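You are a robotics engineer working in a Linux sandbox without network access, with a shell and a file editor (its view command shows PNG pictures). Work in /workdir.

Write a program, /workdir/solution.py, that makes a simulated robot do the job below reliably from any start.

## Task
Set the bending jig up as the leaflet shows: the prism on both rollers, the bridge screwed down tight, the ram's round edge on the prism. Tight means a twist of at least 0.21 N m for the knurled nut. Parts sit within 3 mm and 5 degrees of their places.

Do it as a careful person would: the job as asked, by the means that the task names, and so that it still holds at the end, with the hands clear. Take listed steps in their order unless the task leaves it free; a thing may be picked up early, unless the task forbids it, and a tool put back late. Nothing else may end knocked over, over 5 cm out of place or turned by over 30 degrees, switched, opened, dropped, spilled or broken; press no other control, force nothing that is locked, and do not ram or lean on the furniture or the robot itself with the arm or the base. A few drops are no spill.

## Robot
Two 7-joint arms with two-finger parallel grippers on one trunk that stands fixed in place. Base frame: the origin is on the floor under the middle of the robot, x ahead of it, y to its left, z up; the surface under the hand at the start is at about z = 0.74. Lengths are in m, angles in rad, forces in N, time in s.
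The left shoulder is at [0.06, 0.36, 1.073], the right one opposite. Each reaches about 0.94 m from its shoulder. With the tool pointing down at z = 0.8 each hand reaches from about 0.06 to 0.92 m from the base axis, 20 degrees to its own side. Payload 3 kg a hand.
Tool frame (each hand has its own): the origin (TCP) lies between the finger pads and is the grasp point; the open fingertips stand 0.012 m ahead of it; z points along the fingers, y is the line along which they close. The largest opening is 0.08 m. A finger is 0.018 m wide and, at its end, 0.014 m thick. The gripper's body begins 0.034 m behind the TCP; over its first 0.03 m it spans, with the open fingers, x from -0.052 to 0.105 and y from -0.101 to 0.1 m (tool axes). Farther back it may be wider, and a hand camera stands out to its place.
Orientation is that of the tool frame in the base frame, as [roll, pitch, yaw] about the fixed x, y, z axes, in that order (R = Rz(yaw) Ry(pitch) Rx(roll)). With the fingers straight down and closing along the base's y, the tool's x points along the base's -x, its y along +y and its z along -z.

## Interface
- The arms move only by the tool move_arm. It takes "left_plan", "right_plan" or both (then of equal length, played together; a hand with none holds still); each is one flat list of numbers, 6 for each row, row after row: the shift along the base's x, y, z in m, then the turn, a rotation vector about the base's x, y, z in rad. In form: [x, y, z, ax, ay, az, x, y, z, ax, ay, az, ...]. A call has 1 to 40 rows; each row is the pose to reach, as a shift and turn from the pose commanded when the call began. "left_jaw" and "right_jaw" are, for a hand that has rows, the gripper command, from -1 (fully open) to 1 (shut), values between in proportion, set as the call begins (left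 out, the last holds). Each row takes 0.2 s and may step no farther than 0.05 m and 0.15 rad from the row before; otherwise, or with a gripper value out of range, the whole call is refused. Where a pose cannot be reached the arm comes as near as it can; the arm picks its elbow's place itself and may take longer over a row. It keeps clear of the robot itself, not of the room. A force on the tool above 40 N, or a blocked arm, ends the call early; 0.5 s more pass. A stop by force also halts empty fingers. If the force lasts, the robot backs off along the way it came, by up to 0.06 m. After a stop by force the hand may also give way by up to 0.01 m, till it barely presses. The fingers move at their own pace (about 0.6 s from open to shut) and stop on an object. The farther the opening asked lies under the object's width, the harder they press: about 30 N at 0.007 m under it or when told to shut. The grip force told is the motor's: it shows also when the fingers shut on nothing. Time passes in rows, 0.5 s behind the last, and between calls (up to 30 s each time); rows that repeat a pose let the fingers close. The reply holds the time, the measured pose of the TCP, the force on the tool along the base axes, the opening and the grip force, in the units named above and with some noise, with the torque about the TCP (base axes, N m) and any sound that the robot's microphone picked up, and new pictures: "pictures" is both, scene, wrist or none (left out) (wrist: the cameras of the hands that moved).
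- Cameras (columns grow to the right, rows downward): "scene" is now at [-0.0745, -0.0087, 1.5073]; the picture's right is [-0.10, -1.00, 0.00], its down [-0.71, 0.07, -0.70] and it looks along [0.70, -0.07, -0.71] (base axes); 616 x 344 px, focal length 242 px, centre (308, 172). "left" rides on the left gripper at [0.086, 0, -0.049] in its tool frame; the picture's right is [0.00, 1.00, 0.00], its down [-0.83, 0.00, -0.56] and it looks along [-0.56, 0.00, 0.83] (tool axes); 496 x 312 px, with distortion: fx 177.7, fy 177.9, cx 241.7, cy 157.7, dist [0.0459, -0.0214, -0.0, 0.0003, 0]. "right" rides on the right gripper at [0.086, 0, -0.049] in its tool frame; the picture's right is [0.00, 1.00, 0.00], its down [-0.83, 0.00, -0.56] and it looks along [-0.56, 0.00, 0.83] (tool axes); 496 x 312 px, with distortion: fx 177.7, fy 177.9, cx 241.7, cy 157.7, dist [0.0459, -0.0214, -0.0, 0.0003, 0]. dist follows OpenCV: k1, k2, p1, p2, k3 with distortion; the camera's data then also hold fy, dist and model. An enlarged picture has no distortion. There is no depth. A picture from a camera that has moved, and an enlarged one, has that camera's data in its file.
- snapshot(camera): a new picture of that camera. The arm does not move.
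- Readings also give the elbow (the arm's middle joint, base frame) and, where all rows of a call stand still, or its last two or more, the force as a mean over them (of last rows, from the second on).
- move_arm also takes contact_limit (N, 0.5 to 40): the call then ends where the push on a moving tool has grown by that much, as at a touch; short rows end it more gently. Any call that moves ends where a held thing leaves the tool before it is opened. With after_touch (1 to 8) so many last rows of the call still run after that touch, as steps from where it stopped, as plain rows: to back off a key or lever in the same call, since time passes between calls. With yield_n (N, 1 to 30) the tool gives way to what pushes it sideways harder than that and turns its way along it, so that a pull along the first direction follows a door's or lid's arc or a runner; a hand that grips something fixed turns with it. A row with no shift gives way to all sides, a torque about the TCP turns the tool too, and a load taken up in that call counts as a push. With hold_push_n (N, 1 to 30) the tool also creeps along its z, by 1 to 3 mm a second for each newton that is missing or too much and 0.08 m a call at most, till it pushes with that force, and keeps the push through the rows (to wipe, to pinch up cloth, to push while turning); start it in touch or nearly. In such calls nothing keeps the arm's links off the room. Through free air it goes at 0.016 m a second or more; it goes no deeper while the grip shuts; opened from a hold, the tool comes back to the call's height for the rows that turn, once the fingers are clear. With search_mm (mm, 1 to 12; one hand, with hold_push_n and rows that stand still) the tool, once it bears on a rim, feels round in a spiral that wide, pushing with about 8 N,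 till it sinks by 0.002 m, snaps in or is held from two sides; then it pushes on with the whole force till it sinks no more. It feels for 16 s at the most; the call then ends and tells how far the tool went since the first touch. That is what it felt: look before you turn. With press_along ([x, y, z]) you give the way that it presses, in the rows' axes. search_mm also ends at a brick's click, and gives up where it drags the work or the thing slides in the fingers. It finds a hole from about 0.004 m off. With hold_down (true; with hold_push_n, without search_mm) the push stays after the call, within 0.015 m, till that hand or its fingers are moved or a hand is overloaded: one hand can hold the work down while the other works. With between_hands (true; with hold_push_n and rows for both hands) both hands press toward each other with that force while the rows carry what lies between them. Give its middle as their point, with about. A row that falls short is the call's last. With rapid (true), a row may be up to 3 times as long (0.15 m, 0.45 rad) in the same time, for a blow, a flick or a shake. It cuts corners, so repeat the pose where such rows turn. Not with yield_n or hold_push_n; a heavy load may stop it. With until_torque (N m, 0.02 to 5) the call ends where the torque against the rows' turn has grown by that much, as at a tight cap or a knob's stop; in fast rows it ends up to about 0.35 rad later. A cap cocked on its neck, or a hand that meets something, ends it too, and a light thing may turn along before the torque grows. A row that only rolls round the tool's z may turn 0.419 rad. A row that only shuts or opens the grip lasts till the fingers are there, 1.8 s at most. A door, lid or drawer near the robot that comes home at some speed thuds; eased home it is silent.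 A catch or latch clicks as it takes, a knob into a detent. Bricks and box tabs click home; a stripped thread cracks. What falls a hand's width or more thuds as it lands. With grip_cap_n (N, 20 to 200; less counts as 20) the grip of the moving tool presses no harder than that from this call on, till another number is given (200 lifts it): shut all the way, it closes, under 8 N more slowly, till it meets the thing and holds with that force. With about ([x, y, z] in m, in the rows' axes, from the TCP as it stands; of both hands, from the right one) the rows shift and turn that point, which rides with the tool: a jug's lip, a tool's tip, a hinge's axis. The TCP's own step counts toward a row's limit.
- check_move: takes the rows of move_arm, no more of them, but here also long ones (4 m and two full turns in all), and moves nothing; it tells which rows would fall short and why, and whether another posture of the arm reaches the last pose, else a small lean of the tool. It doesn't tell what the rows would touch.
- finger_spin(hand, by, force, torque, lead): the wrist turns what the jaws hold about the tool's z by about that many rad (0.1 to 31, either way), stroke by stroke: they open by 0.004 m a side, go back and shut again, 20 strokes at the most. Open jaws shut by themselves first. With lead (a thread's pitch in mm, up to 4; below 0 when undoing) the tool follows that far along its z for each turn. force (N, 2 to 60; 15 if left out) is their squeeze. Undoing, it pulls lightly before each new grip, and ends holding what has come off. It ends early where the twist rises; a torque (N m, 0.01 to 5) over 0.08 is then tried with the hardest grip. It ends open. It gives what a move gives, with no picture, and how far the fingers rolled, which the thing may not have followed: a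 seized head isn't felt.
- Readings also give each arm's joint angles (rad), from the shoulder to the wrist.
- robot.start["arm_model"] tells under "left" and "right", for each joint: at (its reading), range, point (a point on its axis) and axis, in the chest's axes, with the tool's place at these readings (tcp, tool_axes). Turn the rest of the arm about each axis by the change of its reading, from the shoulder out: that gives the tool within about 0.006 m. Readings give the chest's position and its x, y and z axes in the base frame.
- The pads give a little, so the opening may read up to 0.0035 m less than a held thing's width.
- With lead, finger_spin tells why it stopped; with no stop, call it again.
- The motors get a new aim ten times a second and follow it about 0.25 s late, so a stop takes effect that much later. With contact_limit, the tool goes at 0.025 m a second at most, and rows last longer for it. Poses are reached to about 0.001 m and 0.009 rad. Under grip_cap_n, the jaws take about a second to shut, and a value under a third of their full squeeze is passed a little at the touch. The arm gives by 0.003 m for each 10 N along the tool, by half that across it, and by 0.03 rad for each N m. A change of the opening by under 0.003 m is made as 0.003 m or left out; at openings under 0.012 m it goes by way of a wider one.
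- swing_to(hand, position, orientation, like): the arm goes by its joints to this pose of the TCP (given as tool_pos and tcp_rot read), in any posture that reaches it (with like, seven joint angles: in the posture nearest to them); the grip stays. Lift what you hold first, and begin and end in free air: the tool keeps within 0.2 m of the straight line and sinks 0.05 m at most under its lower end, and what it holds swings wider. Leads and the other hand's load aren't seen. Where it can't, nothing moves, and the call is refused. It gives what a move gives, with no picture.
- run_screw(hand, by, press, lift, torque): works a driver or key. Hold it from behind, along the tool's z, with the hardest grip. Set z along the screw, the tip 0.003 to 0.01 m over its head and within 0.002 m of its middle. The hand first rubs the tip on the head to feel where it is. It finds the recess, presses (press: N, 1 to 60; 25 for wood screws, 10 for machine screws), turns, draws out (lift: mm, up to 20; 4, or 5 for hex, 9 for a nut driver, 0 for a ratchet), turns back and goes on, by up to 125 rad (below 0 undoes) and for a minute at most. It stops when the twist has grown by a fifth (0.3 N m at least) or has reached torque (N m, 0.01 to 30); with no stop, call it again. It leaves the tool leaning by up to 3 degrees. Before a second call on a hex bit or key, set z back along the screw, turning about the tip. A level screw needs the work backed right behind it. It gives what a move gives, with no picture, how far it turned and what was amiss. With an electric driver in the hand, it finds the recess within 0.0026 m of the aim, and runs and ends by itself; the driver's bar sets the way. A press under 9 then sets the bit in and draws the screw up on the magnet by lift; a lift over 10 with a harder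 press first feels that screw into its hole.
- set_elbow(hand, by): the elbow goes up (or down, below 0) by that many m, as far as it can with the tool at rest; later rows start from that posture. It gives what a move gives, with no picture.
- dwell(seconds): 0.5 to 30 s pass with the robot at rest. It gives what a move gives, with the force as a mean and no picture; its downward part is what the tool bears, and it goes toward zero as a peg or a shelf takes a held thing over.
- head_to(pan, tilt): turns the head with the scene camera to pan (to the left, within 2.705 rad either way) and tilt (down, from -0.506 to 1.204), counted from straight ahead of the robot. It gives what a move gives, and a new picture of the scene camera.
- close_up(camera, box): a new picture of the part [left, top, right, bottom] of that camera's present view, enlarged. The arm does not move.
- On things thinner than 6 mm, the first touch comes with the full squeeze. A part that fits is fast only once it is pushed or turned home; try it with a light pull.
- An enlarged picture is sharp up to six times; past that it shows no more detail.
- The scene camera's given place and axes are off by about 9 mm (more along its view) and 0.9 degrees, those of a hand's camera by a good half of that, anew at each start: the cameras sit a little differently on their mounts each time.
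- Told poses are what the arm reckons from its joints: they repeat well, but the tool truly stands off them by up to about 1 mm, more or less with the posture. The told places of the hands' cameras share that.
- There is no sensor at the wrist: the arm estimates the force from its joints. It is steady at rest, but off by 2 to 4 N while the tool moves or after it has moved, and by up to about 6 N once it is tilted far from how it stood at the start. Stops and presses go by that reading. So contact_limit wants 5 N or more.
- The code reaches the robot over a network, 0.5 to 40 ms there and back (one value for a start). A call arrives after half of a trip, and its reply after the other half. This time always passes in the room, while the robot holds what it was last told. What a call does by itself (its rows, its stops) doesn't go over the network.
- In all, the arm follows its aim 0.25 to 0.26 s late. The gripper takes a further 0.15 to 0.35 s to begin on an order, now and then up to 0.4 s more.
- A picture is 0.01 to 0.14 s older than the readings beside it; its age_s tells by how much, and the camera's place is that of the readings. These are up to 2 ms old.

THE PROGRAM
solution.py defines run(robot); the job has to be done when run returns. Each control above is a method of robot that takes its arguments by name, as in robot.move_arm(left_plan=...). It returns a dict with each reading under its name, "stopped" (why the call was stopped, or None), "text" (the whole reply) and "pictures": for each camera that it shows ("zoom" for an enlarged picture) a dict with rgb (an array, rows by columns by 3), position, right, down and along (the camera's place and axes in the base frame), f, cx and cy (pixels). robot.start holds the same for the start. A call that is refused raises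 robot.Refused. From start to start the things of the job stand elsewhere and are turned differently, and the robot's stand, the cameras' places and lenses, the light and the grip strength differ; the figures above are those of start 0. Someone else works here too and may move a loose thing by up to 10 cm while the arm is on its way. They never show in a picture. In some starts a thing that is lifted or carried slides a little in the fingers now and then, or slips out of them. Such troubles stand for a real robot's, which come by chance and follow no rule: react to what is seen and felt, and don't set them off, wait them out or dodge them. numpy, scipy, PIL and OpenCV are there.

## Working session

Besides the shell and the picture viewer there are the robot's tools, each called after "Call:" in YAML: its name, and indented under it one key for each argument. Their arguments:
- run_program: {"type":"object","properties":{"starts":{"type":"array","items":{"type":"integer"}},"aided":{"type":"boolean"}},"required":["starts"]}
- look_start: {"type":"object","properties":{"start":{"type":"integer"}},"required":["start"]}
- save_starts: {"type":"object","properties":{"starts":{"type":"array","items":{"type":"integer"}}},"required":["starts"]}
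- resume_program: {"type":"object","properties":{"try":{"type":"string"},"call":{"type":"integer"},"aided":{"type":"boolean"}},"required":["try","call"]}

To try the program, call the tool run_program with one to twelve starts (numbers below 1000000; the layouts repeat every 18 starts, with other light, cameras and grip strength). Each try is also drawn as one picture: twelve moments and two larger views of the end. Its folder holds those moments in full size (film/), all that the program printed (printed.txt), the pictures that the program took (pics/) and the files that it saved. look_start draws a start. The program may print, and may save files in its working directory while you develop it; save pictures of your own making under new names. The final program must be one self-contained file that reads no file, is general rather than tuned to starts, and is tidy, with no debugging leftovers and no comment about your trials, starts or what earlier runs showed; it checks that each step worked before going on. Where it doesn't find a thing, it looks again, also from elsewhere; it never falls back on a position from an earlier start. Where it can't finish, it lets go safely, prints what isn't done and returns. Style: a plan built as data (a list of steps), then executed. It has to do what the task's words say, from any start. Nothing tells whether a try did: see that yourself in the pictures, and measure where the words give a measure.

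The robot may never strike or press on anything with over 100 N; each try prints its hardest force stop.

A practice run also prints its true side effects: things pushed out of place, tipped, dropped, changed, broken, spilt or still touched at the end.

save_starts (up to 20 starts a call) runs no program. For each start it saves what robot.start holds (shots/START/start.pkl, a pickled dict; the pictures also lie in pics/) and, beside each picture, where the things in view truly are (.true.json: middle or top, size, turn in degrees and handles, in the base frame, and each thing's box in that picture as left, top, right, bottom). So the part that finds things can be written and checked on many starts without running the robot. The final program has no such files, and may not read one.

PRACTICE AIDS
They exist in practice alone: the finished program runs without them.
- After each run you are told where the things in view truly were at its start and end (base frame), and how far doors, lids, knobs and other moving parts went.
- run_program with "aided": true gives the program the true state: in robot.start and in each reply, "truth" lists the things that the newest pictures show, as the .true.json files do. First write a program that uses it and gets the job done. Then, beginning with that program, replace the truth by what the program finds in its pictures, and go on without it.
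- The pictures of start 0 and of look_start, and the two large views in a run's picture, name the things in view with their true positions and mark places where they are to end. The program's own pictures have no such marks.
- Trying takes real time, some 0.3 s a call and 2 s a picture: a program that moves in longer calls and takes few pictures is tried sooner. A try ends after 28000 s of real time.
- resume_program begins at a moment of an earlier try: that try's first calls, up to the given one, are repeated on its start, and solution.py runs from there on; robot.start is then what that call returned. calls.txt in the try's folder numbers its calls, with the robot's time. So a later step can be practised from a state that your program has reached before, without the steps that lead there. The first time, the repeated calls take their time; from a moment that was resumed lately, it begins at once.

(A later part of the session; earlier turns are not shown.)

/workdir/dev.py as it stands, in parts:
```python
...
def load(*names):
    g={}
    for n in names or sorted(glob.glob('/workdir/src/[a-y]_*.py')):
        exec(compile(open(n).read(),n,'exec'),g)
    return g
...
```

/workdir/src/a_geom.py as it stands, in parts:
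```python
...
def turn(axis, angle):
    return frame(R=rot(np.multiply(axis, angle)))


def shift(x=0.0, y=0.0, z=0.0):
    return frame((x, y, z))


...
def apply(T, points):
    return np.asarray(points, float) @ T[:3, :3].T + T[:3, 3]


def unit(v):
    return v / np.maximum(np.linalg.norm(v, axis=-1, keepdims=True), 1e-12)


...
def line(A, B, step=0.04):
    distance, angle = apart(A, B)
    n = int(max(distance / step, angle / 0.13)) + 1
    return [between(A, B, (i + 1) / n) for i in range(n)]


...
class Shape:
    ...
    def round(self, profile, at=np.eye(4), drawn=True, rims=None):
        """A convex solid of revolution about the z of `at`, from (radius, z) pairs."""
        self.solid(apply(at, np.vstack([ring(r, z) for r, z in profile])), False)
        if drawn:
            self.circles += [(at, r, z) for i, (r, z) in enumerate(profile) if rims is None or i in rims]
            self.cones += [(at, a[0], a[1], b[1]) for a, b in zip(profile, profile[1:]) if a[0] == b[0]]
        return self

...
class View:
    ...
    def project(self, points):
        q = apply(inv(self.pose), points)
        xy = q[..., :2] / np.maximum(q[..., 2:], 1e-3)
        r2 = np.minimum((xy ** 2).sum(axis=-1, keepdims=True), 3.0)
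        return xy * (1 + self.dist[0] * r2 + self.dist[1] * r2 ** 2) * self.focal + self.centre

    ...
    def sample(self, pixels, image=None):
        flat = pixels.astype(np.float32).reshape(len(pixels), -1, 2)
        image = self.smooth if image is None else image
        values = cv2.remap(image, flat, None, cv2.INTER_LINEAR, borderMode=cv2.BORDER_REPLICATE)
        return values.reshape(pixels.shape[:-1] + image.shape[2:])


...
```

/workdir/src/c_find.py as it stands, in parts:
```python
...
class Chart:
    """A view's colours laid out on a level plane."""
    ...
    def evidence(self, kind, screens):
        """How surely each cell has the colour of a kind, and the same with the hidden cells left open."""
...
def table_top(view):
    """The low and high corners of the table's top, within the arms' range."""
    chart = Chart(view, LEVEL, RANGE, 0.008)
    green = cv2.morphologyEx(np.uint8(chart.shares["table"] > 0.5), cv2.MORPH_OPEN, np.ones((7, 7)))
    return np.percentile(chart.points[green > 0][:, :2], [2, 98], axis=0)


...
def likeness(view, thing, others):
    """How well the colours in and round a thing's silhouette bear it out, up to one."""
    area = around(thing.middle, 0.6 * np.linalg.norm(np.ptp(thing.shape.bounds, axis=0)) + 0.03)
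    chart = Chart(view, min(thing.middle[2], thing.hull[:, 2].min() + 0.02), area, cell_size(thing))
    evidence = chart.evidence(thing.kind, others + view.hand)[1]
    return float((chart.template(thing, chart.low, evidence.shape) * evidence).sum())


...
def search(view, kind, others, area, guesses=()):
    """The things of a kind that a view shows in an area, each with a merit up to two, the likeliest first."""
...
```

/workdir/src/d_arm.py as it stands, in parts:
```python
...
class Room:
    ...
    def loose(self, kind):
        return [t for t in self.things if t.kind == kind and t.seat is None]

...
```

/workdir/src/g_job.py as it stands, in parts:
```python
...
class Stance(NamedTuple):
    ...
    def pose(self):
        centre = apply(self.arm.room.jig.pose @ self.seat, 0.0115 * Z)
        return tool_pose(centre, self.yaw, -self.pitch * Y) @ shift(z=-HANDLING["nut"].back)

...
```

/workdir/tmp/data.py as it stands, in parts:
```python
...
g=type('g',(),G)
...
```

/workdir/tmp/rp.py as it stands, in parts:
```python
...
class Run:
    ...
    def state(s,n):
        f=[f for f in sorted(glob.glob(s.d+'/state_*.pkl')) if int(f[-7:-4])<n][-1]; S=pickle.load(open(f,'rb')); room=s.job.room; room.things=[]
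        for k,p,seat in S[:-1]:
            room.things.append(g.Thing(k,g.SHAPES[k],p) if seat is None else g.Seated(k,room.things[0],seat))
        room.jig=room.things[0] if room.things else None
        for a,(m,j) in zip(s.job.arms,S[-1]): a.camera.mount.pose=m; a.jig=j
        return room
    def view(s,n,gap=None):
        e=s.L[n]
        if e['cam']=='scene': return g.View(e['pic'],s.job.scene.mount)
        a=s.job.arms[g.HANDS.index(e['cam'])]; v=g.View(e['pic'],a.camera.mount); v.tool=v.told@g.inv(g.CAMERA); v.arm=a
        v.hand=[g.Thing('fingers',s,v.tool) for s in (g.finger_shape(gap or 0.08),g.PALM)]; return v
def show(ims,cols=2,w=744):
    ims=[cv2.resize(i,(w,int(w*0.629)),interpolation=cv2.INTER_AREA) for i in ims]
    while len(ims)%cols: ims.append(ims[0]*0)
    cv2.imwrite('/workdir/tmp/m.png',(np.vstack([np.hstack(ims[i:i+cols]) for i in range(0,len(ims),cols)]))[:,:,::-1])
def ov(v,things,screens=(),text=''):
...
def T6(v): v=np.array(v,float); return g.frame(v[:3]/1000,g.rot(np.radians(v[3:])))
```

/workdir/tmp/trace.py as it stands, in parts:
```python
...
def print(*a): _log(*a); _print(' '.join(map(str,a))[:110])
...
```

View /workdir/tmp/m.png

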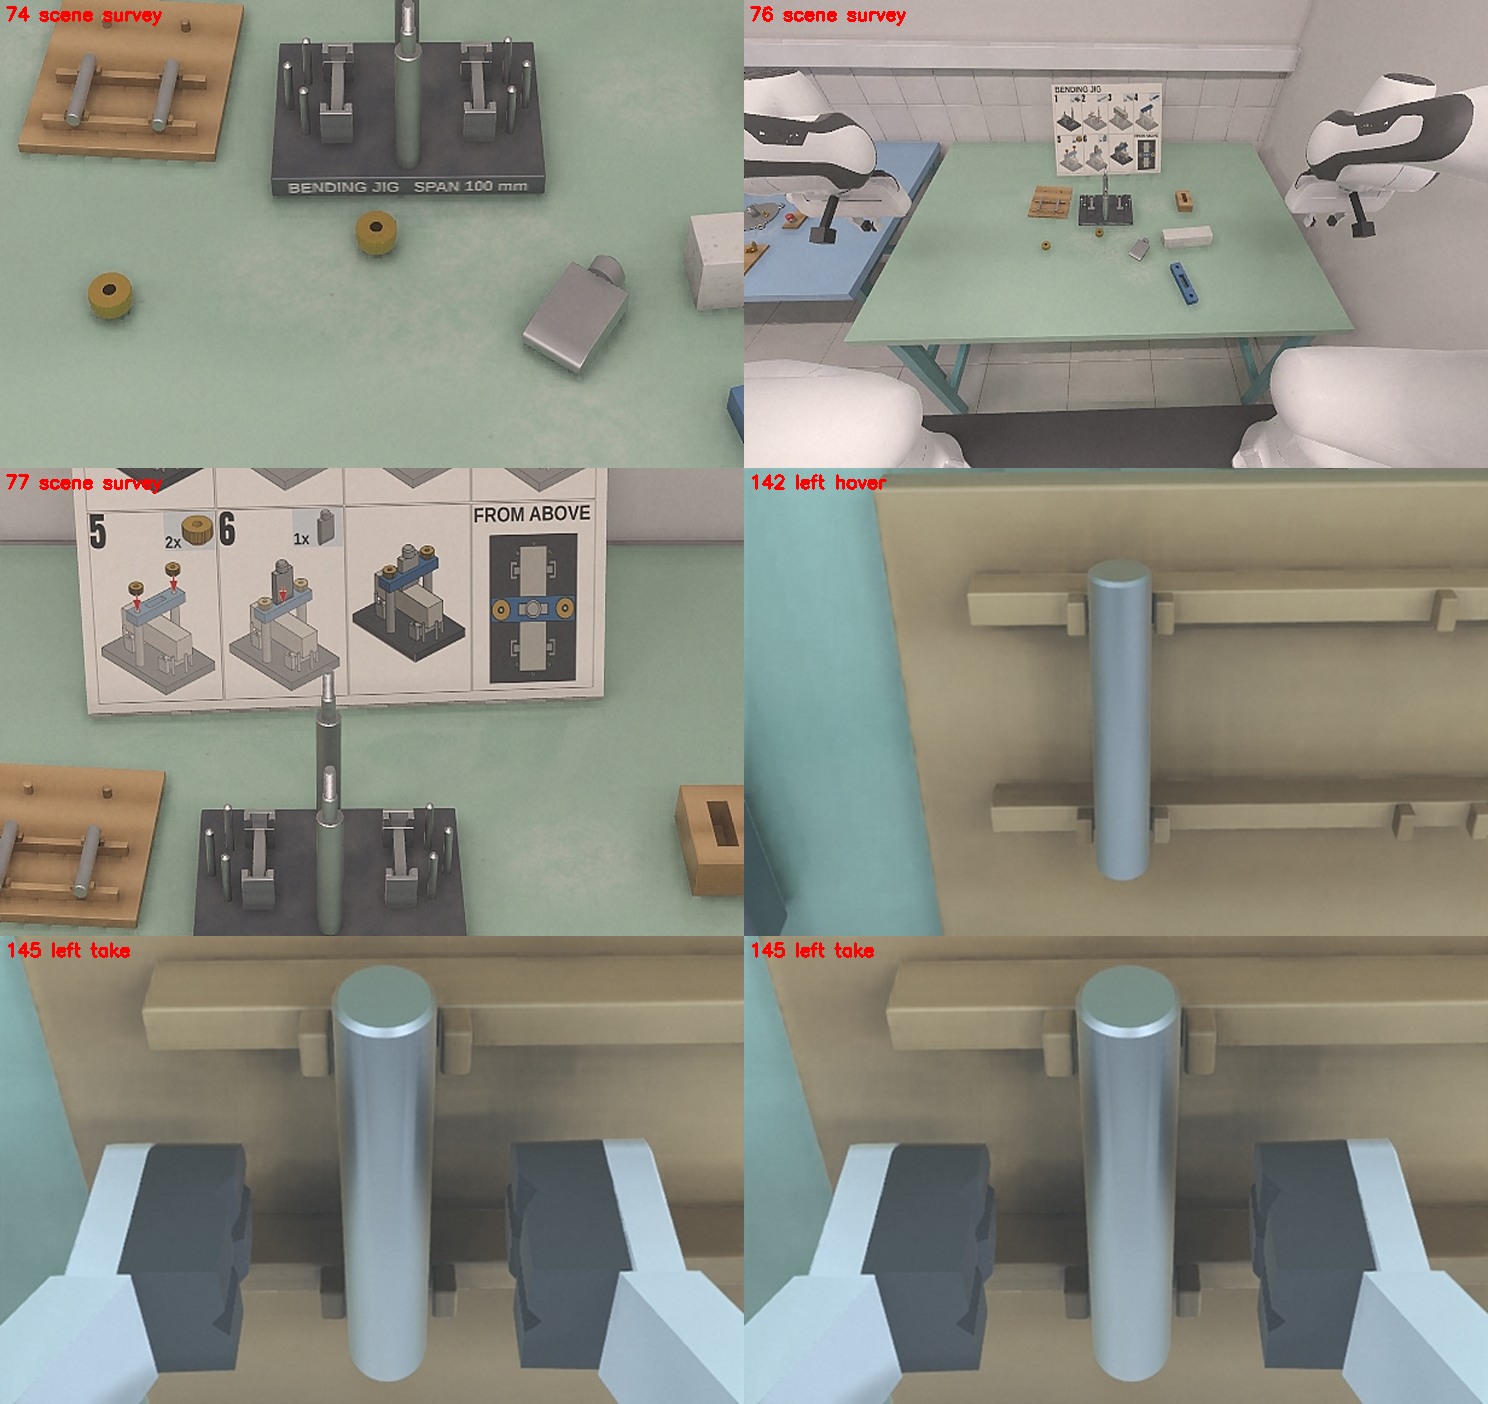

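```bash
cd /workdir/tmp && cat > u2.py <<'E'
from rp import *
R=Run('021_start5'); room=R.state(60); R.job.scene.mount.pose=T6([0.3, 3.0, 5.0, -1.0, 0.1, -0.7])
print([(n,e['cam']) for n,e in R.L.items() if 66<n<80 or 110<n<137])
ro=room.loose('roller'); print([t.middle for t in ro]); room.things=[t for t in room.things if t.kind!='roller']
room.jig.pose=R.job.arms[1].jig
ims=[]
for n in (71,75,76,77):
    v=R.view(n)
    res=g.search(v,'roller',room.things,g.table_top(R.view(71)),ro)
    print(n,[(round(m,2),np.round(t.middle*1000),round(g.likeness(v,t,room.things),2)) for m,t in res])
    ims.append(ov(v,[t for m,t in res]+room.loose('leaflet'),room.things,n))
show(ims)
E
OMP_NUM_THREADS=1 python3 u2.py
```

```text
[(70, 'scene'), (71, 'scene'), (72, 'scene'), (73, 'scene'), (74, 'scene'), (75, 'scene'), (76, 'scene'), (77, 'scene'), (79, 'left'), (114, 'scene'), (115, 'scene'), (116, 'scene'), (117, 'scene'), (118, 'scene'), (119, 'scene'), (120, 'scene'), (122, 'left'), (125, 'scene'), (126, 'scene'), (127, 'scene'), (128, 'scene'), (129, 'scene'), (130, 'scene'), (131, 'scene'), (132, 'scene'), (133, 'scene'), (135, 'left'), (136, 'left')]
[array([0.77912227, 0.22396302, 0.7607    ]), array([0.77203427, 0.16369836, 0.7607    ])]
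71 [(1.61, array([772., 164., 761.]), 0.76), (1.55, array([779., 225., 761.]), 0.73), (1.1, array([ 957., -150.,  745.]), 0.46), (1.04, array([ 960., -208.,  745.]), 0.49), (0.83, array([ 956., -105.,  745.]), 0.47), (0.81, array([953., -49., 745.]), 0.52)]
75 [(1.72, array([779., 226., 761.]), 0.81), (1.69, array([772., 165., 761.]), 0.79), (1.09, array([953.,  27., 745.]), 0.43), (0.9, array([953., -14., 745.]), 0.38)]
76 [(1.3, array([772., 164., 761.]), 0.52), (1.19, array([779., 224., 761.]), 0.37), (1.05, array([ 961., -211.,  745.]), 0.41), (1.02, array([953., -50., 745.]), 0.42), (0.67, array([ 957., -145.,  745.]), 0.37)]
77 [(1.77, array([772., 165., 761.]), 0.8), (1.34, array([ 959., -208.,  745.]), 0.54), (1.34, array([779., 226., 761.]), 0.46), (1.28, array([954., -50., 745.]), 0.55), (1.17, array([ 956., -121.,  745.]), 0.53), (1.03, array([ 982., -237.,  745.]), 0.3)]
```

```bash
cd /workdir/tmp && cat > u2.py <<'E'
from rp import *
R=Run('021_start5'); room=R.state(60); R.job.scene.mount.pose=T6([0.3, 3.0, 5.0, -1.0, 0.1, -0.7])
ro=room.loose('roller'); room.things=[t for t in room.things if t.kind!='roller']
room.jig.pose=R.job.arms[1].jig
v=R.view(71); area=g.table_top(v); print(area)
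res=g.search(v,'roller',room.things,area,[])
print([(round(m,2),np.round(t.middle*1000),round(g.likeness(v,t,room.things),2)) for m,t in res])
ch=g.Chart(v,0.745,area,0.0012); sh,ev=ch.evidence('roller',room.things)
im=np.uint8(np.clip(v.sample(v.project(ch.points)),0,255))
f=lambda a:np.ascontiguousarray(np.rot90(np.flipud(a),-1)[::1,::-1])
out=np.hstack([im,np.uint8(np.dstack([sh]*3)*255)])
cv2.imwrite('m.png',out[:,:,::-1]); print(out.shape)
E
OMP_NUM_THREADS=1 python3 u2.py
```

```text
[[ 0.328 -0.596]
 [ 1.104  0.588]]
[(1.1, array([ 957., -150.,  745.]), 0.46), (1.04, array([ 960., -208.,  745.]), 0.49), (0.83, array([ 956., -105.,  745.]), 0.47), (0.81, array([953., -49., 745.]), 0.52)]
(987, 1294, 3)
```

View /workdir/tmp/m.png

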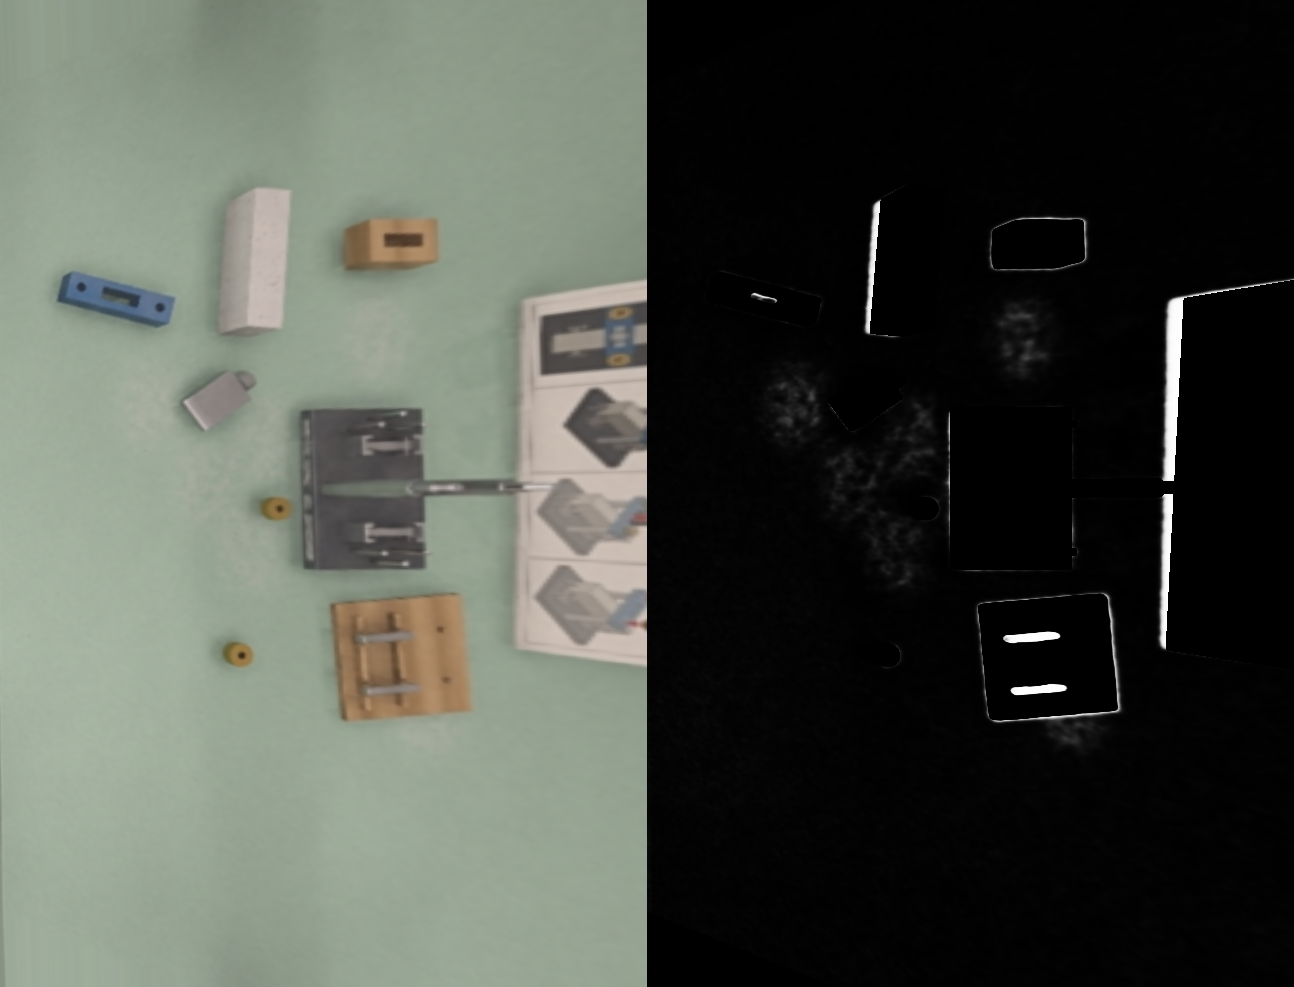

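```bash
cd /workdir/tmp && cat > u3.py <<'E'
from data import *
for d in sorted(glob.glob('/workdir/runs/02[01]_*')):
    st=pickle.load(open(d+'/start.pkl','rb')); n=int(d.split('start')[1])
    tr=[t for t in st['truth'] if 'leaflet' in t['name']]
    jig=[t for t in st['truth'] if 'jig' in t['name']]
    L=[l for l in open(d+'/trace.txt') if l.strip().startswith('leaflet')]
    S=[pickle.load(open(f,'rb')) for f in sorted(glob.glob(d+'/state_*.pkl'))]
    P=[[np.round(p[:2,3]*1000).astype(int).tolist() for k,p,s in x[:-1] if k=='leaflet'] for x in S]
    P=[p[0] for p in P if p]; Q=[p for i,p in enumerate(P) if i==0 or p!=P[i-1]]
    print(n%18,n,[(t['centre'],t['yaw']) for t in tr],L[-1].strip()[8:34],Q)
E
python3 u3.py | sort -n; ls /workdir/shots/5/pics; python3 -c "
import json;print([t['name'] for t in json.load(open('/workdir/shots/5/pics/000_scene.true.json'))])" 
```

```text
1 19 [] [998.3, 15.7, 872.5] yaw 8 [[998, 16]]
2 20 [([0.853, 0.144, 0.873], -91.0)] [853.0, 146.9, 872.5] yaw  [[853, 146], [854, 147]]
3 3 [] [962.4, 1.1, 872.5] yaw 90 [[962, 1]]
5 5 [] [1050.5, -26.9, 872.5] yaw [[1051, -27], [1056, -23], [1058, -22]]
7 25 [([0.942, -0.084, 0.873], -90.0)] [946.3, -85.1, 872.5] yaw  [[946, -85], [946, -84]]
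9 27 [] [995.8, 110.1, 872.5] yaw  [[996, 110]]
10 10 [([0.91, 0.015, 0.873], -94.0)] [910.4, 14.1, 872.5] yaw 8 [[910, 14]]
12 12 [] [957.2, 164.0, 872.5] yaw  [[957, 164]]
15 15 [] [985.5, 77.3, 872.5] yaw 8 [[983, 79], [984, 78]]
16 16 [([0.935, 0.01, 0.873], -99.0)] [935.6, 9.3, 872.5] yaw 81 [[936, 10]]
17 17 [([0.852, -0.054, 0.873], -105.0)] [852.9, -52.7, 872.5] yaw  [[853, -53]]
000_left.json
000_left.png
000_left.true.json
000_right.json
000_right.png
000_right.true.json
000_scene.json
000_scene.png
000_scene.true.jsonTraceback (most recent call last):
  File "/workdir/tmp/u3.py", line 10, in <module>
    print(n%18,n,[(t['centre'],t['yaw']) for t in tr],L[-1].strip()[8:34],Q)
                                                      ~^^^^
IndexError: list index out of range
Traceback (most recent call last):
  File "<string>", line 2, in <module>
    import json;print([t['name'] for t in json.load(open('/workdir/shots/5/pics/000_scene.true.json'))])
                       ~^^^^^^^^
TypeError: string indices must be integers, not 'str'
```

```bash
cd /workdir/tmp && sed -i "s/L\[-1\].strip()\[8:34\]/[l.strip()[8:22] for l in L[-1:]]/" u3.py && python3 u3.py | sort -n | awk '$2>35 || $1==5 || $1==8'; grep -h leaflet /workdir/runs/01[4-9]_start5/trace.txt | head; grep -il leaflet /workdir/runs/*start5/*.txt /workdir/runs/*start5/*.json 2>/dev/null | head -5
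```

```text
0 36 [] ['[1001.6, 14.5,'] [[999, 15]]
2 38 [([0.853, 0.144, 0.873], -91.0)] ['[856.6, 141.7,'] [[854, 143], [855, 144]]
4 40 [([0.961, -0.087, 0.873], -89.0)] ['[963.6, -82.8,'] [[964, -83], [963, -83]]
5 41 [] ['[1038.0, -21.9'] [[1038, -22], [1038, -23]]
5 5 [] ['[1050.5, -26.7'] [[1051, -27], [1056, -23], [1056, -22], [1055, -21]]
5 5 [] ['[1050.5, -26.9'] [[1051, -27], [1056, -23], [1058, -22]]
6 42 [] ['[980.2, -106.7'] [[980, -107]]
8 8 [] ['[1004.3, 73.8,'] [[1004, 74]]
8 8 [] [] []
11 47 [] ['[958.6, 60.4, '] [[959, 60]]
12 48 [] ['[957.9, 162.9,'] [[958, 163]]
13 49 [] ['[898.3, -93.3,'] [[898, -93], [900, -92]]
14 50 [] ['[998.6, 145.8,'] [[999, 146], [1000, 146]]
17 53 [([0.852, -0.054, 0.873], -105.0)] ['[852.1, -55.2,'] [[854, -55]]
/workdir/runs/019_start5/printed.txt
/workdir/runs/020_start5/trace.txt
/workdir/runs/021_start5/trace.txtgrep: /workdir/runs/01[4-9]_start5/trace.txt: No such file or directory
```

```bash
cd /workdir/tmp && cat > u4.py <<'E'
from rp import *
ims=[]
for name in ('021_start38','021_start5'):
    R=Run(name); room=R.state(30)
    m=re.findall(r'calibrate \[[\d.]+\] mount (\[.*?\])',open(R.d+'/trace.txt').read())[0]; R.job.scene.mount.pose=T6(eval(m))
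    n=[n for n,e in R.L.items() if e['cam']=='scene' and n>17][0]; v=R.view(n); lf=room.loose('leaflet')[0]
    if name.endswith('38'): lf.pose=g.shift(0.853,0.144,0.74)@g.turn(g.Z,np.radians(89))
    # rectify the front face
    u,s=np.meshgrid(np.arange(-0.23,0.23,0.0006),np.arange(0.08,-0.03,-0.0006))
    d=g.unit(np.array([0,-0.094,0.265])); P=np.dstack([u,0.094+s*d[1],s*d[2]])
    if lf.pose[0,1]>0: P[...,1]*=-1
    im=np.uint8(np.clip(v.sample(v.project(g.apply(lf.pose,P))),0,255)).copy()
    for k in range(-2,5): cv2.line(im,(0,int((0.08-k*0.01)/0.0006)),(25 if k else 60,int((0.08-k*0.01)/0.0006)),(255,0,0),1)
    ims.append(cv2.resize(im,None,fx=1.6,fy=1.6))
cv2.imwrite('m.png',np.vstack(ims)[:,:,::-1])
E
OMP_NUM_THREADS=1 python3 u4.py && echo ok
```

```text
ok
```

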